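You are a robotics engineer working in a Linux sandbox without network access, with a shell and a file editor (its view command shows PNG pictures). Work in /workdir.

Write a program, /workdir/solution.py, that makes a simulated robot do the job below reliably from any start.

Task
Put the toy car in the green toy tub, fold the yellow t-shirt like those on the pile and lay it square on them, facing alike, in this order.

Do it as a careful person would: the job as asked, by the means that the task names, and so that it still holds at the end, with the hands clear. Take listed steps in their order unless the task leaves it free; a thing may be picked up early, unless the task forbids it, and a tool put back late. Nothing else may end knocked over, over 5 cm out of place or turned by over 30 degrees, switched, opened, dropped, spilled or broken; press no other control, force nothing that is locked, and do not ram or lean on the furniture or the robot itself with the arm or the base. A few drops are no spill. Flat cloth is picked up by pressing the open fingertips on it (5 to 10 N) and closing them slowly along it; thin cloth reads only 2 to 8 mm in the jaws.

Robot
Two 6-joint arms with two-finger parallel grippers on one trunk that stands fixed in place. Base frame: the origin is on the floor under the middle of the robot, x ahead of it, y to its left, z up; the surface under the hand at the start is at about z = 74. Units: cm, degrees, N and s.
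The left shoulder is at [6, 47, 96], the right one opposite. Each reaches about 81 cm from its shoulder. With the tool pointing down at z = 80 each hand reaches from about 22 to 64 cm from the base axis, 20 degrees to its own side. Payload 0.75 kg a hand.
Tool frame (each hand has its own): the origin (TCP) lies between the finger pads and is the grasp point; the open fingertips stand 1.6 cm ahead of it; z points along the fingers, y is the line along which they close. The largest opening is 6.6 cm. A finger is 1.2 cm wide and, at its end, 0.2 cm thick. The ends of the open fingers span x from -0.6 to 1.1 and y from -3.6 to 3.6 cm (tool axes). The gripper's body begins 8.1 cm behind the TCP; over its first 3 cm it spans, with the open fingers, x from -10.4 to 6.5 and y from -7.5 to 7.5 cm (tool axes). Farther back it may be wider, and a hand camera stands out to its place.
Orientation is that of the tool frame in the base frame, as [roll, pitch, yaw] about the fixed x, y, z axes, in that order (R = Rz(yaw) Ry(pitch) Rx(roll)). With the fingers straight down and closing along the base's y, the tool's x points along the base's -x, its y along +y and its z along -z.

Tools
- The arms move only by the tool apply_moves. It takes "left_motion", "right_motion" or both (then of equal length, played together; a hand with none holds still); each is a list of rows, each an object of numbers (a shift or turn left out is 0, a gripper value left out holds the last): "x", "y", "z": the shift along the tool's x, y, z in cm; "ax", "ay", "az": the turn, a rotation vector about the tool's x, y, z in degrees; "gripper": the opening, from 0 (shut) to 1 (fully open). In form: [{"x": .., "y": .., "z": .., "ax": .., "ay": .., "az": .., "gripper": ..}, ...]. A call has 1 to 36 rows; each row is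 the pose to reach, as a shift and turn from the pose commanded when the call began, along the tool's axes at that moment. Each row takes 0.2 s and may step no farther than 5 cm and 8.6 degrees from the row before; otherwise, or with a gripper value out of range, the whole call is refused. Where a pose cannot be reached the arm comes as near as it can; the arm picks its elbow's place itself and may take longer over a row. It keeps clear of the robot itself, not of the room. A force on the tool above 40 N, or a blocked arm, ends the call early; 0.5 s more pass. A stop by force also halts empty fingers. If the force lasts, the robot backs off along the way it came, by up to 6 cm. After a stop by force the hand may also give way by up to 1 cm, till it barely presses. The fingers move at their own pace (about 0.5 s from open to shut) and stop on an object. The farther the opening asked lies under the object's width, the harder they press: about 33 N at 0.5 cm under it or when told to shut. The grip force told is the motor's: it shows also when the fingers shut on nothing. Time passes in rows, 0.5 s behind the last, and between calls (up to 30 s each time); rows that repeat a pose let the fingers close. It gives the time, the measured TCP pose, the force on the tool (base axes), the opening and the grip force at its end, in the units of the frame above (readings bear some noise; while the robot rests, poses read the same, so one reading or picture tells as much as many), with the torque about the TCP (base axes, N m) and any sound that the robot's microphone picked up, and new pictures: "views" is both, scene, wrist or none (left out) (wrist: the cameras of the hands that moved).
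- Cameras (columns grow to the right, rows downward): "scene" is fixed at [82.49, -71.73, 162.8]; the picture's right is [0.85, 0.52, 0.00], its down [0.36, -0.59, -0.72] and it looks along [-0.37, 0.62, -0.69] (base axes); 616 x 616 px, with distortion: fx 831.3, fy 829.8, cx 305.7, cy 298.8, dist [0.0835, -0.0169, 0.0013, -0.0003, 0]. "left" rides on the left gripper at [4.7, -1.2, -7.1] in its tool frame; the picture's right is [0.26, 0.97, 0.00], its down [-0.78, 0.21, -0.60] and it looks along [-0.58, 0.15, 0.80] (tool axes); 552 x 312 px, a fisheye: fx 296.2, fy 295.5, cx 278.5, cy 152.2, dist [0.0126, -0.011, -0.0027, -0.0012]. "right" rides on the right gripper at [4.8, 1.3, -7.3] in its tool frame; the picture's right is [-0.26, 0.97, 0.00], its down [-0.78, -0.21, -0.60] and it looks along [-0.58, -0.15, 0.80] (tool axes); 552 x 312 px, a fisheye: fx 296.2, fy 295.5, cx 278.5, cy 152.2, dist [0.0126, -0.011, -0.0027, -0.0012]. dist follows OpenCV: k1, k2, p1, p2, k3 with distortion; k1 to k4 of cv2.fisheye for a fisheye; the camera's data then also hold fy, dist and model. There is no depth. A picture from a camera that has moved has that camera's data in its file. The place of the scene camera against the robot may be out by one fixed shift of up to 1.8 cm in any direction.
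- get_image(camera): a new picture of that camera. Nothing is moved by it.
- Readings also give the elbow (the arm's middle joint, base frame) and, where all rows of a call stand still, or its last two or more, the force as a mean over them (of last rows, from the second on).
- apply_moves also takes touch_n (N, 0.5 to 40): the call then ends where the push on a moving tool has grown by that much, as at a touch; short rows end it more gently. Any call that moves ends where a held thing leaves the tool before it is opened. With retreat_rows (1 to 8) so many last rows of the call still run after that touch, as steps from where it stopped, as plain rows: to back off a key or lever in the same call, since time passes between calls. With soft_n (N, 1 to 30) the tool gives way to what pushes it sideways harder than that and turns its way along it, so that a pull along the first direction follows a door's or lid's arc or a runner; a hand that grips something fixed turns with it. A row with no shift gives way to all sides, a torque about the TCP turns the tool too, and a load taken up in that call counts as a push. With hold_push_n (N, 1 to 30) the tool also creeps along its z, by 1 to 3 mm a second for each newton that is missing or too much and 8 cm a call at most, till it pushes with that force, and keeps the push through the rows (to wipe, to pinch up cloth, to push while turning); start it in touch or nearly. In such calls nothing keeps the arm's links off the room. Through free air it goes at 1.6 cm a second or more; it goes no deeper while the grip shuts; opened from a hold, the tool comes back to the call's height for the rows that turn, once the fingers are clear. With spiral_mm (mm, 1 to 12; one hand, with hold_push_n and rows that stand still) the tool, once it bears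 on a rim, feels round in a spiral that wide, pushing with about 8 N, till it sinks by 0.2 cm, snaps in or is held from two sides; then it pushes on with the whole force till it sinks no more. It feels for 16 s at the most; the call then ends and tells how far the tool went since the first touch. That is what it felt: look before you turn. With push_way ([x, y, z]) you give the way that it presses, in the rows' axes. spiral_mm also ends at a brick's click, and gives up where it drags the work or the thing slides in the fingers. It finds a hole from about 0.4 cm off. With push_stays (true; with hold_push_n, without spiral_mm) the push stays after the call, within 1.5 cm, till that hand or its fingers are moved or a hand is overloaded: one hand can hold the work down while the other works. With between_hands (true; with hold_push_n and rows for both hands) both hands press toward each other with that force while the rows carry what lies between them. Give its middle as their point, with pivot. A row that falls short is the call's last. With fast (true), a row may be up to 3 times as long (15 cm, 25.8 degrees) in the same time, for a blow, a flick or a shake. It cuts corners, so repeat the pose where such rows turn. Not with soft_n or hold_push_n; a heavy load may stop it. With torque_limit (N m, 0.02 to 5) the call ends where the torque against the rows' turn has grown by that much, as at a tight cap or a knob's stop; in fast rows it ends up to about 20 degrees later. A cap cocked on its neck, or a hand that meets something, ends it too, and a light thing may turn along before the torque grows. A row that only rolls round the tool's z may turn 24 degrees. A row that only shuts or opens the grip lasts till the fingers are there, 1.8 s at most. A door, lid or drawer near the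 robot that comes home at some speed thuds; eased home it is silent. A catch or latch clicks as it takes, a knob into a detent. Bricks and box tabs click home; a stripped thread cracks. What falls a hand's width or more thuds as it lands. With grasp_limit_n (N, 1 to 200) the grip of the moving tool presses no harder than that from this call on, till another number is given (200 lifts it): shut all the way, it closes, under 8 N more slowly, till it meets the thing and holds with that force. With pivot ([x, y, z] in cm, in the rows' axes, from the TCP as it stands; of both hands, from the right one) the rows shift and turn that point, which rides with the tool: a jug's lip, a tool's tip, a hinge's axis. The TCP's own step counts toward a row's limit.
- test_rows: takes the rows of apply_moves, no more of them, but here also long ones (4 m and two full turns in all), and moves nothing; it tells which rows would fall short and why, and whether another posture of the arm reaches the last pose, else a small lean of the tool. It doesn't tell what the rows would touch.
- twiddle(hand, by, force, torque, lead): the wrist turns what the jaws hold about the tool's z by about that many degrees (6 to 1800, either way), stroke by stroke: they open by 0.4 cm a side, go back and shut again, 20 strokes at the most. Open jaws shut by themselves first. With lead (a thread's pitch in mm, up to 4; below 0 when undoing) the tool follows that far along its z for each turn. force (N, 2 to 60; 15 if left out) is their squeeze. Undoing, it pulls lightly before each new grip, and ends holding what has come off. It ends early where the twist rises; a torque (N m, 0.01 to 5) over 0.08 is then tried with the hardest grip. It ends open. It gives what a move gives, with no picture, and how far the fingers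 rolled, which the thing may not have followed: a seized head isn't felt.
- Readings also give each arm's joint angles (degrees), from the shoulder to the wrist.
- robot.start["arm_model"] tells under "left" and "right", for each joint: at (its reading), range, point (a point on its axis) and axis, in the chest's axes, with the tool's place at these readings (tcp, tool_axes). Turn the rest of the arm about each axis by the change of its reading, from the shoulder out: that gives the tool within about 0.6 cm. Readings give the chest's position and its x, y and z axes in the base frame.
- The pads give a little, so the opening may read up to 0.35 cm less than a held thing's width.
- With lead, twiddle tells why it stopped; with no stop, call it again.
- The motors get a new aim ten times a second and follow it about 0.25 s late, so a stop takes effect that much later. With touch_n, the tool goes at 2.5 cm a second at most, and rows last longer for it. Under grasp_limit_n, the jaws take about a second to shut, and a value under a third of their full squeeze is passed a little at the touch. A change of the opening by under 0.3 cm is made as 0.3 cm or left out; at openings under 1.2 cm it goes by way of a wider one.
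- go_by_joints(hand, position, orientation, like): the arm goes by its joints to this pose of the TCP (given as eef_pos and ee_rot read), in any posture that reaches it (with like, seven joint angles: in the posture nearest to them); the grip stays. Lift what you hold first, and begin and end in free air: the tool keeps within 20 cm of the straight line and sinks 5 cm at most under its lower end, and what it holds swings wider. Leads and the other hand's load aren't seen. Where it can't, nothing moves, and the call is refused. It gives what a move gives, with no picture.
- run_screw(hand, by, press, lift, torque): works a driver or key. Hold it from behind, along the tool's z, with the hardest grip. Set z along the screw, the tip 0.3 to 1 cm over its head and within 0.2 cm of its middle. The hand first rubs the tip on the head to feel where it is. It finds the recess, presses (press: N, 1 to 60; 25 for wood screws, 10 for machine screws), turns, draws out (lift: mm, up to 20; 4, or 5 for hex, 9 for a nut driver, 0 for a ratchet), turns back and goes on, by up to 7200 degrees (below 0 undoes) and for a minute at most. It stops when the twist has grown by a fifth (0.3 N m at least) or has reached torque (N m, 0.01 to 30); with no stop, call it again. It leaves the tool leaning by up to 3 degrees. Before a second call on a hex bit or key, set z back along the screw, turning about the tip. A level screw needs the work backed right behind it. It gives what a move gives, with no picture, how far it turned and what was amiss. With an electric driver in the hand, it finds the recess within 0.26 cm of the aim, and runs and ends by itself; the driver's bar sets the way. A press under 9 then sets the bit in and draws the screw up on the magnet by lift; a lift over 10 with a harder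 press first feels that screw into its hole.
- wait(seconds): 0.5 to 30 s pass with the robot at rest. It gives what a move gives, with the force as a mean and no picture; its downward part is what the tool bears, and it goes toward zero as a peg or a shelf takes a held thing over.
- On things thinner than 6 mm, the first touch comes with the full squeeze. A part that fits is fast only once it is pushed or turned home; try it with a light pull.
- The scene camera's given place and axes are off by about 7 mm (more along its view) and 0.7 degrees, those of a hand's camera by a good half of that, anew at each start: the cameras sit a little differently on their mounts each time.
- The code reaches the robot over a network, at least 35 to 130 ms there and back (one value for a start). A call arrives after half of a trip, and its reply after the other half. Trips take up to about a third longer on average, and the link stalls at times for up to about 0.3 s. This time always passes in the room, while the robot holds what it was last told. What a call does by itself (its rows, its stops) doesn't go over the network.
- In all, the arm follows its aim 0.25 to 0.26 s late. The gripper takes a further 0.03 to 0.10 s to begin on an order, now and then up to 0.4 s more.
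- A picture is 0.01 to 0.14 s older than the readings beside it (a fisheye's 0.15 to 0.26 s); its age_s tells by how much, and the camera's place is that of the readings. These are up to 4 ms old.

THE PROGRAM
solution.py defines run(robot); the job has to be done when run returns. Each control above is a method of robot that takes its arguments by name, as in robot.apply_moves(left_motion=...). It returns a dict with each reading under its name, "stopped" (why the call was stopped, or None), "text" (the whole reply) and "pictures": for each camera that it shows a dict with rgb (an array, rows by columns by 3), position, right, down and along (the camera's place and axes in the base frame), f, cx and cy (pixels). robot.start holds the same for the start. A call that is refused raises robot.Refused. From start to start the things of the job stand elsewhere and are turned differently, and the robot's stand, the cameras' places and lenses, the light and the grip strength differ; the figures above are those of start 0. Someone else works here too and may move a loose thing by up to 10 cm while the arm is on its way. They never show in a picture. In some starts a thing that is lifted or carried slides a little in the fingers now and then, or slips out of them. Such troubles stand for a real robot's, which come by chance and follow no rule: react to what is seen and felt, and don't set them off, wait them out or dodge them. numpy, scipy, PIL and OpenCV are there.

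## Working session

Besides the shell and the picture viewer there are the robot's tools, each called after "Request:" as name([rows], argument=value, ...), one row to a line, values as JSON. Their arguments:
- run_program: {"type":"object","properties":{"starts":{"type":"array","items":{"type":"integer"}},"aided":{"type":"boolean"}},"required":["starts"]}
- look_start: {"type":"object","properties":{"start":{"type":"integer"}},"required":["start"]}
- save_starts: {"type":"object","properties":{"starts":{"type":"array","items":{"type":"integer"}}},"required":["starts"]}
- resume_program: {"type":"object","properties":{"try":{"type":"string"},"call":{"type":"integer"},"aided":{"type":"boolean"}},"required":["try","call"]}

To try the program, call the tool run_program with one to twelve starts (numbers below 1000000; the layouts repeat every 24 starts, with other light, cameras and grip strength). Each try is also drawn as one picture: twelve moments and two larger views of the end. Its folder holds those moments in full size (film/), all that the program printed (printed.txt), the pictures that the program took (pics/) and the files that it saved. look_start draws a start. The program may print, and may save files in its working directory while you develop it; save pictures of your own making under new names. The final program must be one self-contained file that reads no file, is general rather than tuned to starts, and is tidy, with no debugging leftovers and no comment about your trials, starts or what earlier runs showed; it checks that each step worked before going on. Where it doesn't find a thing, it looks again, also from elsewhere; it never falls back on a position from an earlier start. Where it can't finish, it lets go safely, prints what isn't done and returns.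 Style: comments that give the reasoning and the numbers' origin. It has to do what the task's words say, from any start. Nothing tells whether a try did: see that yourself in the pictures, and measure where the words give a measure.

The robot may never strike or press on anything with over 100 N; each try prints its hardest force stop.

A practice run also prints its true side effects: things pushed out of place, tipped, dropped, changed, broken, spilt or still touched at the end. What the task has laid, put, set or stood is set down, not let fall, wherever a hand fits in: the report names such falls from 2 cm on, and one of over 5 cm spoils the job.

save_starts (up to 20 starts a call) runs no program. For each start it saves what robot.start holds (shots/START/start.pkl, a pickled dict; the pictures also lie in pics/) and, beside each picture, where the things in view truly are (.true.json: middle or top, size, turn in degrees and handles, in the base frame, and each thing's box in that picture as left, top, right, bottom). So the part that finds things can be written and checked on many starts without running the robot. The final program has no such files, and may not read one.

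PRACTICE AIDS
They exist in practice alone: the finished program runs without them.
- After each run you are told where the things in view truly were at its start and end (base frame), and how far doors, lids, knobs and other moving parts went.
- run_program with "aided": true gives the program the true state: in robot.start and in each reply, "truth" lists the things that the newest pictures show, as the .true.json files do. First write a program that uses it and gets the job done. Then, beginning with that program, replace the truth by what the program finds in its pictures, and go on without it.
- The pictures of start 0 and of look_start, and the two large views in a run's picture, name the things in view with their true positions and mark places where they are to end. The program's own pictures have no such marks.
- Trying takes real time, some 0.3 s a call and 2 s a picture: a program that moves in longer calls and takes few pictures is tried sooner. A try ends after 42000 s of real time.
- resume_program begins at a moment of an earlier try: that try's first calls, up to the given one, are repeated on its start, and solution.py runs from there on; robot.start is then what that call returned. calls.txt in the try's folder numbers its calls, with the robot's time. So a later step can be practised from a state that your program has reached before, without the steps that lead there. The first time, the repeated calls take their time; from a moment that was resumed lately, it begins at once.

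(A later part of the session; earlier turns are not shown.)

```bash
cd /workdir && cat dev/src/d_car.py dev/src/f_run.py dev/src/z_dev.py dev/build.py
```

```text
# ---------------------------------------------------------------- the things

class Kind:
    """A thing that is found by its colour: the height at which its silhouette is widest, and
    the silhouette's size from above."""

    def __init__(self, name, colour, height, length, width):
        self.name, self.colour, self.height, self.length, self.width = name, colour, height, length, width

    def spots(self, views, arm, slack):
        """The frames of the patches whose size is right within `slack`, the best first. Patches
        over 78 cm from the shoulder are out of the arm's reach, so they are other things."""
        patches = whole_table(views, self.colour, self.height, 0.2).patches(1.2)
        found = [(abs(length - self.length) + abs(width - self.width), frame)
                 for frame, length, width, area in patches
                 if area > 0.4 * length * width and np.linalg.norm(frame.origin - arm.shoulder[:2]) < 78]
        return [frame for misfit, frame in sorted(found, key=lambda pair: pair[0]) if misfit < slack]

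    def locate(self, arm, views, distance):
        """Find the thing roughly in the views or by searching, then measure it from above."""
        size = self.length + self.width
        guesses = self.spots(views, arm, 0.55 * size)       # a slanted or partial view distorts it
        for target in [guess.origin for guess in guesses[:3]] + search_places(arm):
            for _ in range(3):
                point = np.append(target, self.height)
                outward = azimuth(point - arm.shoulder)
                if arm.viewpoint(point, outward, distance) is None:
                    break
                view = arm.look(point, outward, distance)
                frames = self.spots([view], arm, 0.7 * size)
                if not frames:
                    break
                centred, target = np.linalg.norm(frames[0].origin - target) < 3, frames[0].origin
                if centred and self.spots([view], arm, 0.22 * size):
                    return frames[0], view
        raise Unfinished("the %s was not found" % self.name)


def search_places(arm):
    """Spots that together show all of the table that the arm reaches."""
    side = np.sign(arm.shoulder[1])
    return [np.array([x, side * y]) for y in (15, 35, 55, 75, -5) for x in (35, 55)]


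# Sizes as measured on the things. Of the car only the red body counts, without the wheels.
CAR = Kind("toy car", "red", TABLE + 2.7, 8.8, 2.9)
TUB = Kind("green tub", "green", TABLE + 4.3, 15.0, 10.0)
PILE = Kind("pile of shirts", "blue", TABLE + 3.7, 22.9, 18.9)


# ---------------------------------------------------------------- the car

class CarJob:
    """Puts the car in the tub."""

    HOLD = 1.3      # fingertips over the car's foot: the pads then lie on its sides, between the wheels
    FLOOR = 0.4     # thickness of the tub's floor

    def __init__(self, arm, scene):
        self.arm, self.scene = arm, scene

    def run(self):
        """Look, and act on what is seen, until the car is seen in the tub. Returns the tub's frame."""
        for shift in (0, 0.7, -0.7, 0, 0.7, -0.7, 0):       # along the car, should a finger meet a wheel
            before = self.scene.picture()
            tub, view = TUB.locate(self.arm, [before], 30)
            dev_top('tub', view, tub, (-12, 12, -12, 12), TUB.height, .1); log('TUB', tub.origin, tub.yaw); dev_truth('green toy tub')  #DEV
            if self.holds_car(tub, view):
                return tub
            car, seen = CAR.locate(self.arm, [view, before], 22)
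            dev_top('car', seen, car, (-12, 12, -12, 12), CAR.height, .1); log('CAR', car.origin, car.yaw); dev_truth('toy car')  #DEV
            pick, place = self.plan(car.moved(shift, 0), tub)
            if self.pick_up(car, pick):
                self.deliver(pick, place, before)
        raise Unfinished("the car could not be put in the tub")

    def holds_car(self, tub, view):
        """Whether the car lies in the tub: to lie on its floor, it can be off its middle by
        3 cm along it and 2.5 cm across."""
        return any(np.all(np.abs(tub.local(car.origin)) < [3.2, 2.8])
                   for car in CAR.spots([view], self.arm, 5.0))

    def plan(self, car, tub):
        """Poses for taking the car and for setting it down along the tub.

        A lean along the car, kept in both, adds reach and leaves the car level. Any other tilt
        tips the car in the jaws, so it counts five times as much.
        """
        def best(tip, yaws, lean):
            options = [(self.arm.tilted(tip, tool(yaw, lean), 58.5), cost) for yaw, cost in yaws]
            return min(((5 * tilt + cost, pose) for (tilt, pose), cost in options), key=lambda o: o[0])

        car_yaws = [(car.yaw + flip, 0) for flip in (0, 180)]
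        tub_yaws = [(tub.yaw + flip + skew, abs(skew)) for flip in (0, 180) for skew in (0, -12, 12)]
        plans = []
        for lean in range(-32, 33, 8):
            pick = best(car.at(0, 0, TABLE + self.HOLD), car_yaws, lean)
            place = best(tub.at(0, 0, TABLE + self.HOLD + self.FLOOR), tub_yaws, lean)
            plans.append((pick[0] + place[0] + abs(lean), pick[1], place[1]))
        cost, pick, place = min(plans, key=lambda plan: plan[0])
        log('PLAN cost', cost)  #DEV
        if cost > 200:
            raise Unfinished("the car or the tub is out of the left hand's reach")
        return pick, place

    def hover(self, pose, height):
        """Stop over the pose; returns the pose, corrected for what the hand is off sideways."""
        above = self.arm.raised(pose, pose[0][2] + height)
        self.arm.travel(above)
        return pose[0] + self.arm.shortfall(above[0]) * [0.7, 0.7, 0], pose[1]

    def descend(self, pose):
        """Go down gently. Returns whether the hand got there, or as near as a car allows that
        has slid in the jaws; on the tub's rim it would stop 4 cm short."""
        for _ in range(8):          # friction can feign a touch, but not an upward force over 6 N
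            free = self.arm.move(pose, step=0.5, touch_n=12)
            left = self.arm.pose()[0][2] - pose[0][2]
            if free or left < 0.5 or self.arm.reply["left_force"][2] > 6:
                break
        if free and left > 0.3:     # friction holds the hand back on its way down
            self.arm.move((self.arm.goal()[0] - min(left, 1.5) * UP, pose[1]), step=0.3)
        return left < 2.5

    def withdraw(self):
        self.arm.move(self.arm.raised(self.arm.goal(), TABLE + 11), step=2.5)

    def pick_up(self, car, pose):
        """Returns whether the car hangs in the jaws."""
        pose = self.hover(pose, 6.0)
        # Someone may have moved the car meanwhile: it has to show between the fingers.
        votes = Plan([self.arm.picture()], "red", CAR.height, car, (3.5, 1.0), 0.2).votes
        log('car share', float((votes > 0).mean()), float((votes < 0).mean()))  #DEV
        if (votes < 0).sum() > 0.6 * (votes > 0).sum():
            return False
        if self.descend(pose):
            self.arm.stay(4, opening=0, grasp_limit_n=30)
            # The body is 2.6 wide. Held by a wheel, the jaws would jam in the tub as they open.
            if self.arm.opening() > 3.1:
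                self.arm.stay(3, opening=JAWS)
        self.withdraw()
        return self.arm.grip == 0 and self.arm.opening() > 1.5

    def deliver(self, pick, place, before):
        """Set the car down in the tub, or where it stood if the tub is no longer there."""
        pose = self.hover(place, 7.0)
        if self.arm.opening() < 1.5:        # it has slipped out; the next look finds it
            return
        was = cv2.dilate(before.masks["green"] | before.hidden, np.ones((9, 9)))
        now = self.scene.picture().masks["green"]
        log('tub share outside', float((now & ~was & 1).sum() / max(1, now.sum())))  #DEV
        if (now > was).sum() > 0.05 * now.sum() or not self.descend(pose):
            self.withdraw()
            self.descend(self.hover(pick, 7.0))
        self.arm.stay(3, opening=3.8)       # no wider: from 4.4 on the fingers meet the tub's walls
        self.withdraw()



# ---------------------------------------------------------------- the job

def calibration_views(left, right, shirt):
    """Views of the shirt from many sides: a joint's offset shows only if they differ in its angle."""
    stops = {right: ((20, 0, 0, 48, 15), (28, 10, 35, 36, 30), (12, -10, 80, 36, 5), (30, -16, -35, 32, 5)),
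             left: ((14, 10, -75, 38, 25), (28, 18, -25, 34, 10))}
    views = []
    for arm, other in ((right, None), (left, right)):
        if other:
            other.park()
        views += [arm.look(shirt.at(a, b), shirt.yaw + turn, distance, slant)
                  for a, b, turn, distance, slant in stops[arm]]
    return views


def survey(robot, left, right, scene):
    """Find the flat shirt, and use its known outline to calibrate both arms and the cameras.

    Returns the shirt's frame and the views.
    """
    views = [owner.view(robot.start) for owner in (scene, left, right)]
    for place in search_places(right):
        plan = whole_table(views, "yellow", CLOTH, 1.0)
        if (plan.votes > 0).sum() > 400:        # a quarter of the flat shirt
            shirt = plan.best_match(SHIRT)
            views += calibration_views(left, right, shirt)
            shirt, misfits = calibrate(views, SHIRT, shirt, CLOTH)
            log('CALIB', np.round(misfits, 1), right.fault.round(1), shirt.origin, shirt.yaw); dev_truth('yellow t-shirt', shirt)  #DEV
            if np.median(misfits) < 2:          # a true fit leaves about half a pixel
                return shirt, views
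            left.fault, right.fault, scene.fault = (0 * owner.fault for owner in (left, right, scene))
        left.park()
        views = [scene.picture(), right.look(np.append(place, CLOTH), 0, 50)]
    raise Unfinished("the flat shirt was not found")


def run(robot):
    dev_start(robot)  #DEV
    left, right, scene = Arm(robot, "left"), Arm(robot, "right"), SceneCamera(robot)
    CAMS.append(scene); ARMS.append(left); RIGHT.append(right)  #DEV
    left_to_do = "putting the car in the tub, folding the shirt and laying it on the pile"
    try:
        shirt, views = survey(robot, left, right, scene)
        right.obstacles[TUB] = CarJob(left, scene).run()
        left_to_do = "folding the shirt and laying it on the pile"
        left.park()
        job = ShirtJob(right, scene, shirt, views)
        job.fold()
        left_to_do = "laying the folded shirt square on the pile"
        job.lay()
    except (Unfinished, robot.Refused) as trouble:
        print("Not done: %s (%s)" % (left_to_do, trouble))
        log('NOT DONE', trouble)  #DEV
    for arm in (right, left):
        try:
            arm.park()
        except (Unfinished, robot.Refused) as trouble:
            print("The %s hand could not be moved clear (%s)" % (arm.side, trouble))

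# ---------------------------------------------------------------- dev only
import pickle, sys
_F = open('log.txt', 'w'); TRUTH = {}; LOG = []; NOW = [0.]
def log(*a): print(*[np.round(x, 2) if isinstance(x, (float, np.floating, np.ndarray)) else x for x in a], file=_F, flush=True)
def take(r):
    for t in r.get('truth') or []: TRUTH[t['name']] = t
def dev_call(arm, pose, options):
    r = arm.reply; h = arm.side; take(r); NOW[0] = r['time']; LOG.append(0)
    f = sys._getframe(1); names = []
    while f and len(names) < 2:
        if f.f_code.co_name not in ('send', 'move', '<genexpr>', 'stay', 'travel'): names.append(f.f_code.co_name)
        f = f.f_back
    log(len(LOG), '<'.join(names), h[0], r['time'], np.round(pose[0], 1), 'err', np.round(arm.reading()[0] - pose[0], 1), 'F', r[h + '_force'], 'op', r[h + '_opening'], r[h + '_grasp_force'],
        (r['stopped'] or '')[:80], 'REACH' if 'out of reach' in r['text'] else '')
def dev_picture(arm, r): take(r); LOG.append(0)
def dev_top(name, view, frame, box=(-6, 50, -28, 28), z=74.5, res=.16, marks=()):
    A, B = np.meshgrid(np.arange(box[1], box[0], -res), np.arange(box[3], box[2], -res), indexing='ij')
    P = np.dstack([frame.origin + np.dstack([A, B]) @ frame.axes, np.full(A.shape, z)])
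    im = np.ascontiguousarray(cv2.remap(view.rgb, view.pixels(P), None, cv2.INTER_CUBIC)[..., ::-1])
    for a, b in marks: cv2.circle(im, (int((box[3] - b) / res), int((box[1] - a) / res)), 1, (255, 0, 255), -1)
    cv2.imwrite('top_%03d_%s.png' % (len(LOG), name), im)
def dev_truth(name, frame=None):
    t = TRUTH.get(name)
    if t: log('  TRUTH', name, {k: v for k, v in t.items() if k not in ('name', 'box', 'foot_top_z')})
    if t and frame is not None and 'neck' in t: log('  TRUTH local', 'neck', frame.local(t['neck']), 'own', frame.local(t.get('own_corners', t['corners'])).round(1).tolist())
def dev_side(name, v, point, radius):
    pos, ax = v.camera(); f = unit(point - pos); rt = unit(np.cross(f, UP)); dn = np.cross(f, rt); u, w = np.meshgrid(*[np.linspace(-radius, radius, 300)] * 2)
    cv2.imwrite('top_%03d_%s.png' % (len(LOG), name), cv2.remap(v.rgb, v.pixels(point + u[..., None] * rt + w[..., None] * dn), None, cv2.INTER_CUBIC)[..., ::-1])
CAMS = []
def dev_snap(name, point, radius):
    for c in CAMS: dev_side(name, c.picture(), point, radius)
MARKS = np.vstack([np.linspace(p, q, 4) for p, q in zip(FOLDED, FOLDED[1:])])
P = {}
def dev_start(robot):
    take(robot.start); g = np.random.default_rng(int(robot.start['pictures']['scene']['rgb'].sum()) % 100003 + SEED)
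    U = lambda a, b: round(float(g.uniform(a, b)), 2); C = lambda *v: v[int(g.integers(len(v)))]
    Q = dev_params(U, C); P.update(Q); log('PARAMS', Q)
SEED = 0
ARMS = []
def dev_watch(strip):
    left = ARMS[0]; where = strip.at(18, 30, 89); f = unit(strip.at(24, 0, 79) - where); sight = unit(-left.lens); off = np.degrees(np.arctan2(-sight[0], sight[2]))
    left.travel(left.tilted(where, tool(azimuth(f), np.degrees(np.arccos(-f[2])) - off))[1], opening=JAWS)
def dev_hem(strip):
    dev_side('hem', ARMS[0].picture(), strip.at(strip.local(RIGHT[0].pose()[0])[0] - 2, 0, 80), 13)
RIGHT = []
def dev_turn(pile):
    arm = RIGHT[0]; t, ax = arm.pose(); g = arm.goal()[1]
    log('AT', pile.local(t), t[2] - TABLE, 'a-axis in tool', ax.T @ pile.ahead, 'asked', g.T @ pile.ahead)
    v = ARMS[0].picture(); dev_top('obs', v, pile.moved(0, 10), (-24, 24, -24, 24), TABLE + 2, .16, MARKS - [0, 10]); dev_side('side', v, pile.at(0, 10, 78), 22)
def dev_params(U, C):
    Q = dict(hw=5.4, hd=7.6, hy=0, hb=0, D=24, ga=11.6, a0=11.3, bias=.22, gd=1.5, still=.7, s0=-.3, s1=0.1)
    for s in (-1, 1): Q.update({('ca', s): 6 if s > 0 else 5, ('cb', s): 4.7, ('cw', s): 4.5, ('sw', s): 3.5, ('bf', s): 9.35 - .4 * (s > 0), ('cd', s): C(-.4, -1.2), ('sd', s): C(-.3, .4) if s > 0 else -.3})
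    Q['show'] = (('cd', -1), ('cd', 1), ('sd', 1))
    return Q
import glob,sys,re
final='final' in sys.argv
fs=sorted(glob.glob('/workdir/dev/src/*.py')); out=''
for f in fs:
    if final and f.endswith('z_dev.py'): continue
    out+=open(f).read()
if final: out=''.join(l for l in out.splitlines(True) if not l.rstrip().endswith('#DEV')); out=out.rstrip()+'\n'
open('/workdir/solution.py' if 'tmp' not in sys.argv else '/tmp/sol.py','w').write(out)
```

```bash
cd /workdir && cat -n dev/src/e_shirt.py | sed -n 1,250p
```

```text
     1	
     2	# ---------------------------------------------------------------- the shirt
     3	
     4	CLOTH = TABLE + 0.25        # top of the flat shirt
     5	PLY = 0.08                  # what one ply adds to the opening of the shut jaws
     6	# The flat shirt's outline as measured on it: `a` from the middle of the hem, `b` across.
     7	SHIRT = mirrored([(0, 0), (0, 16.62), (26.4, 16.6), (24.9, 20.5), (34.3, 26.4), (39.85, 16.7),
     8	                  (44.3, 6.3), (45.1, 5.45), (43.8, 2.9), (43.55, 0)])
     9	SLEEVES = {-1: SHIRT[2:6], 1: SHIRT[14:18]}     # by side: -1 is right, 1 is left
    10	COLLAR = SHIRT[6:14]
    11	# The outline of a shirt of the pile, about its middle, with the collar at the far end.
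    12	FOLDED = mirrored([(-10.85, 0), (-10.65, 5.5), (-10.1, 7.7), (-9, 8.3), (0, 8.8), (8, 8.95), (9.15, 8.2),
    13	                   (10, 6), (10.85, 5), (10.15, 3), (9.85, 0)])
    14	STATIONS = np.arange(2.0, 41.0, 4.0)            # where along the shirt its side edges are measured
    15	
    16	
    17	def side_profile(edge, frame, side, stations):
    18	    """How far out the cloth reaches on that side at each station; nan where it isn't seen."""
    19	    points, normals = frame.local(edge[0]), edge[1] @ frame.axes.T
    20	    points = points[(side * normals[:, 1] > 0.4) & (np.abs(points[:, 1]) < 32)]
    21	    groups = [side * points[np.abs(points[:, 0] - a) < 2, 1] for a in stations]
    22	    return np.array([np.percentile(group, 75) if len(group) > 3 else np.nan for group in groups])
    23	
    24	
    25	def end_of(edge, frame, way, across=(0, 7)):
    26	    """Where the cloth ends toward `way` (1 far, -1 near) in a band of |b|; nan if it isn't seen."""
    27	    points, normals = frame.local(edge[0]), edge[1] @ frame.axes.T
    28	    band = (np.abs(points[:, 1]) >= across[0]) & (np.abs(points[:, 1]) <= across[1])
    29	    ends = points[(way * normals[:, 0] > 0.5) & band & (np.abs(points[:, 0] - 22) < 45), 0]
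    30	    return float(np.median(ends)) if len(ends) > 5 else np.nan
    31	
    32	
    33	def centred(edge, frame, stations):
    34	    """The frame moved onto the line midway between the two side edges."""
    35	    for _ in range(2):
    36	        middle = (side_profile(edge, frame, 1, stations) - side_profile(edge, frame, -1, stations)) / 2
    37	        seen = np.isfinite(middle)
    38	        if seen.sum() >= 3:
    39	            slope, offset = theilslopes(middle[seen], stations[seen])[:2]
    40	            frame = frame.moved(0, offset, np.degrees(np.arctan(slope)))
    41	    return frame
    42	
    43	
    44	def enclosing(points, yaw):
    45	    """The smallest rectangle about the points that lies within 40 degrees of `yaw`: the frame
    46	    at its middle, its length and its width."""
    47	    def box(frame):
    48	        low, high = np.percentile(frame.local(points), [0.5, 99.5], axis=0)     # without strays
    49	        return frame.moved(*(low + high) / 2), *(high - low)
    50	
    51	    return min((box(Frame([0, 0], yaw + turn)) for turn in np.arange(-40, 40, 0.5)), key=lambda b: b[1] * b[2])
    52	
    53	
    54	def rolled(pose):
    55	    """By how many degrees the line of the jaws is off the level."""
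    56	    return np.degrees(np.arcsin(pose[1][2, 1]))
    57	
    58	
    59	class ShirtJob:
    60	    """Folds the shirt and lays it on the pile."""
    61	
    62	    PINCH = 4.5     # opening for a pinch: narrower ones often take only the upper of the two plies
    63	    MARGIN = 0.8    # the outer fingertip stands this far inside the edge; both have to be on cloth
    64	    REACH = 69.0    # how far from the shoulder the leaning hand can pinch on the table
    65	
    66	    def __init__(self, arm, scene, shirt, views):
    67	        self.arm, self.scene, self.shirt, self.views = arm, scene, shirt, views
    68	        self.outline = SHIRT        # the part of the outline that still lies as it is known
    69	        self.pile = self.target = self.right_fold = self.edge = None
    70	
    71	    def fold(self):
    72	        self.find_pile()
    73	        self.fold_side(-1)
    74	        self.draw_near()
    75	        self.fold_side(1)
    76	        self.fold_hem()
    77	
    78	    def lay(self):
    79	        self.find_pile()
    80	        self.target = self.pile.moved(0, 0, np.clip(P['bias'] * self.pile.yaw, -5, 3))
    81	        self.put_on_pile()
    82	        self.square_up()
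    83	
    84	    def distance(self, point):
    85	        """How far from the shoulder the point lies, seen from above."""
    86	        return np.linalg.norm((point - self.arm.shoulder)[:2])
    87	
    88	    # -- looking
    89	
    90	    def find_pile(self):
    91	        """The pile's frame: at its middle, `a` toward the collar."""
    92	        views = [self.scene.picture(), self.arm.picture()]
    93	        frame, view = PILE.locate(self.arm, views + self.views, 44)
    94	        edge = seen_edge([view], "blue", PILE.height)
    95	        # The collar's end is hollow: its tips stand 0.8 beyond the back of the neck.
    96	        hollow = [end_of(edge, frame, way, (3.5, 6)) - end_of(edge, frame, way, (0, 2.5)) for way in (1, -1)]
    97	        self.pile, share = register(FOLDED, edge, frame.moved(0, 0, 0 if sum(hollow) > 0 else 180), 3.0)
    98	        self.arm.obstacles[PILE] = self.pile
    99	        log('PILE', self.pile.origin, self.pile.yaw, share, np.array(hollow)); dev_truth('folded blue t-shirt')  #DEV
   100	        dev_top('pile', view, self.pile, (-17, 17, -17, 17), PILE.height, .1, MARKS)  #DEV
   101	
   102	    def look_at(self, a, b, distance=50.0):
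   103	        return self.arm.look(self.shirt.at(a, b), self.shirt.yaw, distance, 12)
   104	
   105	    def track(self, *views):
   106	        """Follow the shirt's sliding. Returns its seen edge."""
   107	        edge = seen_edge(views, "yellow", CLOTH + 0.1)
   108	        fit = register(self.outline, edge, self.shirt)
   109	        if fit[1] < 0.4:            # someone may have moved it, by up to 10 cm
   110	            fit = max([fit] + [register(self.outline, edge, self.shirt.moved(*7 * heading(way)[:2]))
   111	                               for way in range(0, 360, 45)], key=lambda fit: fit[1])
   112	        self.shirt = fit[0]
   113	        log('TRACK', self.shirt.origin, self.shirt.yaw, fit[1]); dev_truth('yellow t-shirt', self.shirt)  #DEV
   114	        return edge
   115	
   116	    # -- handling cloth
   117	
   118	    def set_on(self, point, yaw, opening, force, roll=0.0):
   119	        """Press the open fingertips on the cloth, the jaws closing across the azimuth `yaw`."""
   120	        arm = self.arm
   121	        tip, axes = arm.level_stance(point + 0.4 * UP, yaw, roll)
   122	        arm.travel(arm.raised((tip, axes), tip[2] + 4), opening=opening)
   123	        arm.move((tip + 0.3 * UP, axes), step=2, rest=1)
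   124	        aim = tip + 0.3 * UP + arm.shortfall(tip) * [1, 1, 0]
   125	        # The push builds up with a time constant of about a second, and not while the jaws shut.
   126	        arm.move((aim, axes), rest=9, **arm.pushing(force))
   127	
   128	    def holds(self):
   129	        """Empty jaws read 0, and each ply of cloth in them 0.08."""
   130	        return self.arm.opening() > PLY
   131	
   132	    def pinch(self, point, yaw, opening, force=6, roll=0.0):
   133	        """Pinch up a ridge of both plies. Returns where the fingertips stood, or None."""
   134	        arm = self.arm
   135	        self.set_on(point, yaw, opening, force, roll)
   136	        if not arm.stay(6, opening=0, grasp_limit_n=30, **arm.pushing(force)):
   137	            arm.stay(4)             # the rising ridge can be taken for a lost grip, which ends the call
   138	        return self.lift(4)
   139	
   140	    def scoop(self, edge, depth, plies, tilt=55):
   141	        """Slide the lower finger `depth` under the left edge that the frame `edge` lies on, and
   142	        shut the jaws. Unlike a pinch, this hardly shifts the layers. Returns as `pinch`."""
   143	        arm, gap = self.arm, 1.2
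   144	        # Rolled by 55 degrees, the jaws' middle is 2.0 beside and 2.9 over the lower fingertip.
   145	        self.set_on(edge.at(0, gap - 3.5 * np.cos(np.radians(tilt)), TABLE + 3.5 * np.sin(np.radians(tilt))), edge.yaw, JAWS, 3, -tilt)
   146	        tip, axes = np.append(arm.goal()[0][:2], arm.pose()[0][2] + P['s0']), arm.goal()[1]
   147	        lower = -np.sign(axes[2, 1]) * axes[:, 1]
   148	        arm.move((tip, axes), step=0.4, rest=1)
   149	        tip = tip - (gap + depth) * edge.left
   150	        for _ in range(7):          # a fingertip that bears on the table sticks: ease it off until it slides
   151	            arm.move((tip, axes), step=0.7)
   152	            log('LOW', edge.local(arm.pose()[0] + 3.5 * lower))  #DEV
   153	            if edge.local(arm.pose()[0] + 3.5 * lower)[1] < 1.0 - depth:
   154	                break
   155	            tip = tip + 0.3 * UP
   156	        # The hand follows the upper finger part of its way, lest the lower one plough the cloth up.
   157	        for opening in np.linspace(JAWS, 0, 7)[1:]:
   158	            arm.move((tip + P['still'] * (JAWS - opening) / 2 * lower + P['s1'] * UP, axes), opening=opening, grasp_limit_n=30)
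   159	        arm.stay(3, opening=0, grasp_limit_n=30)
   160	        return self.lift(plies)
   161	
   162	    def lift(self, plies):
   163	        """Lift the shut jaws a little, and let go again if they hold fewer than `plies`."""
   164	        arm = self.arm
   165	        tip, axes = arm.pose()[0], arm.goal()[1]
   166	        arm.move((np.append(arm.goal()[0][:2], tip[2] + 1.5), axes), step=1)
   167	        for _ in range(2):          # jaws that dragged on the table stop short: shut them anew
   168	            if arm.squeeze() < 10 + 5 * (plies < 7):
   169	                arm.stay(1, opening=0.55)
   170	                arm.stay(2, opening=0)
   171	        log('PINCH', arm.opening(), arm.squeeze())  #DEV
   172	        if arm.opening() > (plies - 0.7) * PLY:
   173	            return tip
   174	        self.let_go(4.0)
   175	        return None
   176	
   177	    def lead(self, poses, step=2.0, turn=7.0):
   178	        """Lead the held cloth through the poses. Returns whether it is still held."""
   179	        for _ in range(3):
   180	            if self.arm.move(*poses, step=step, turn=turn) or not self.holds():
   181	                break
   182	            here = self.arm.pose()[0]
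   183	            nearest = int(np.argmin([np.linalg.norm(tip - here) for tip, _ in poses]))
   184	            poses = poses[min(nearest + 1, len(poses) - 1):]
   185	        return self.holds()
   186	
   187	    def let_go(self, opening=3.0):
   188	        """Open, and draw the fingers off along their length."""
   189	        arm = self.arm
   190	        arm.stay(3, opening=opening)
   191	        tip, axes = arm.goal()
   192	        way = [arm.tilted(tip - back * axes[:, 2] + up * UP, axes, 58.5)[1] for back, up in ((4, 0), (4, 4))]
   193	        arm.move(*[pose for pose in way if pose], step=2)
   194	
   195	    def slide(self, wanted, touch, turn, force=4):
   196	        """Press the open fingertips on the point `touch` (a, b, height) of the shirt and slide
   197	        it along the table into the frame `wanted`. The jaws close across its azimuth plus `turn`."""
   198	        arm, frame = self.arm, self.shirt
   199	        self.set_on(frame.at(*touch), frame.yaw + turn, JAWS, force)
   200	        grip = frame.local(arm.pose()[0])
   201	        slack = arm.goal()[0] - frame.at(*grip)
   202	        shift, swing = wanted.origin - frame.origin, wrap(wanted.yaw - frame.yaw)
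   203	        frames = [Frame(frame.origin + shift * t, frame.yaw + swing * t) for t in np.linspace(0, 1, 5)[1:]]
   204	        way = [arm.level_stance(place.at(*grip) + slack, place.yaw + turn) for place in frames]
   205	        arm.move(*way, step=1.2, turn=3, rest=1, **arm.pushing(force))
   206	        tip, axes = arm.goal()
   207	        log('short', arm.shortfall(wanted.at(*grip)))  #DEV
   208	        arm.move((tip + arm.shortfall(wanted.at(*grip)) * [1, 1, 0], axes), step=0.6, rest=1, **arm.pushing(force))
   209	        arm.move(arm.raised((arm.pose()[0], axes), TABLE + 7), step=1.5)
   210	        self.shirt = wanted
   211	
   212	    def turn_over(self, start, end, height, yaws, roll):
   213	        """The poses of an arch from `start` to `end`, along which the hand yaws and rolls."""
   214	        return [self.arm.stance(start + (end - start) * t + UP * height * min(1, 1.15 * np.sin(np.pi * t)),
   215	                                yaws[0] + (yaws[1] - yaws[0]) * t, roll * min(1, 1.3 * t))
   216	                for t in np.linspace(0, 1, 13)[2:]]
   217	
   218	    # -- folding
   219	
   220	    def fold_side(self, side):
   221	        """Turn the hem's corner over, then lead the sleeve across, which takes the side along.
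   222	        Each look shows which of the two still lies out."""
   223	        corner_tries = sleeve_tries = 0
   224	        for _ in range(9):
   225	            views = [self.look_at(19, 4 if side < 0 else 0)]
   226	            profile = side_profile(self.track(*views), self.shirt, side, STATIONS)
   227	            if sleeve_tries and np.isnan(profile[6:]).sum() > 1:        # a finger hides the sleeve
   228	                views.append(self.look_at(32, side * 15, 38))
   229	                profile = side_profile(self.track(*views), self.shirt, side, STATIONS)
   230	            hem, sleeve = np.nanmax([0, *profile[:2]]), np.nanmax([0, *profile[6:]])
   231	            log('PROFILE', side, profile.round(1).tolist()); dev_top('side%d' % side, views[0], self.shirt)  #DEV
   232	            self.outline = SHIRT[6:] if side < 0 else np.vstack([self.right_fold, COLLAR])
   233	            # Folded parts end at 9, and flaps narrower than 4 cm unroll. A wider pinch misses less.
   234	            if hem > 12.5 or not corner_tries:
   235	                edge = hem if 12.5 < hem < 15.5 else SHIRT[-2, 1]
   236	                self.turn_corner(side, edge, min(JAWS, P['cw', side] + 0.7 * corner_tries))
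   237	                corner_tries += 1
   238	            elif not 0 < sleeve < 15 or not sleeve_tries:
   239	                self.turn_sleeve(side, views[0], min(JAWS, P['sw', side] + 0.7 * sleeve_tries))
   240	                sleeve_tries += 1
   241	            else:
   242	                break
   243	        else:
   244	            raise Unfinished("the shirt's %s side could not be folded" % ("left" if side > 0 else "right"))
   245	        if side < 0:
   246	            seen = np.isfinite(profile)
   247	            self.right_fold = np.vstack([(0, 0), (0, 1 - profile[seen][0]), np.c_[STATIONS, -profile][seen]])
   248	            self.outline = np.vstack([self.right_fold, SHIRT[6:]])
   249	
   250	    def turn_corner(self, side, edge, opening):
```

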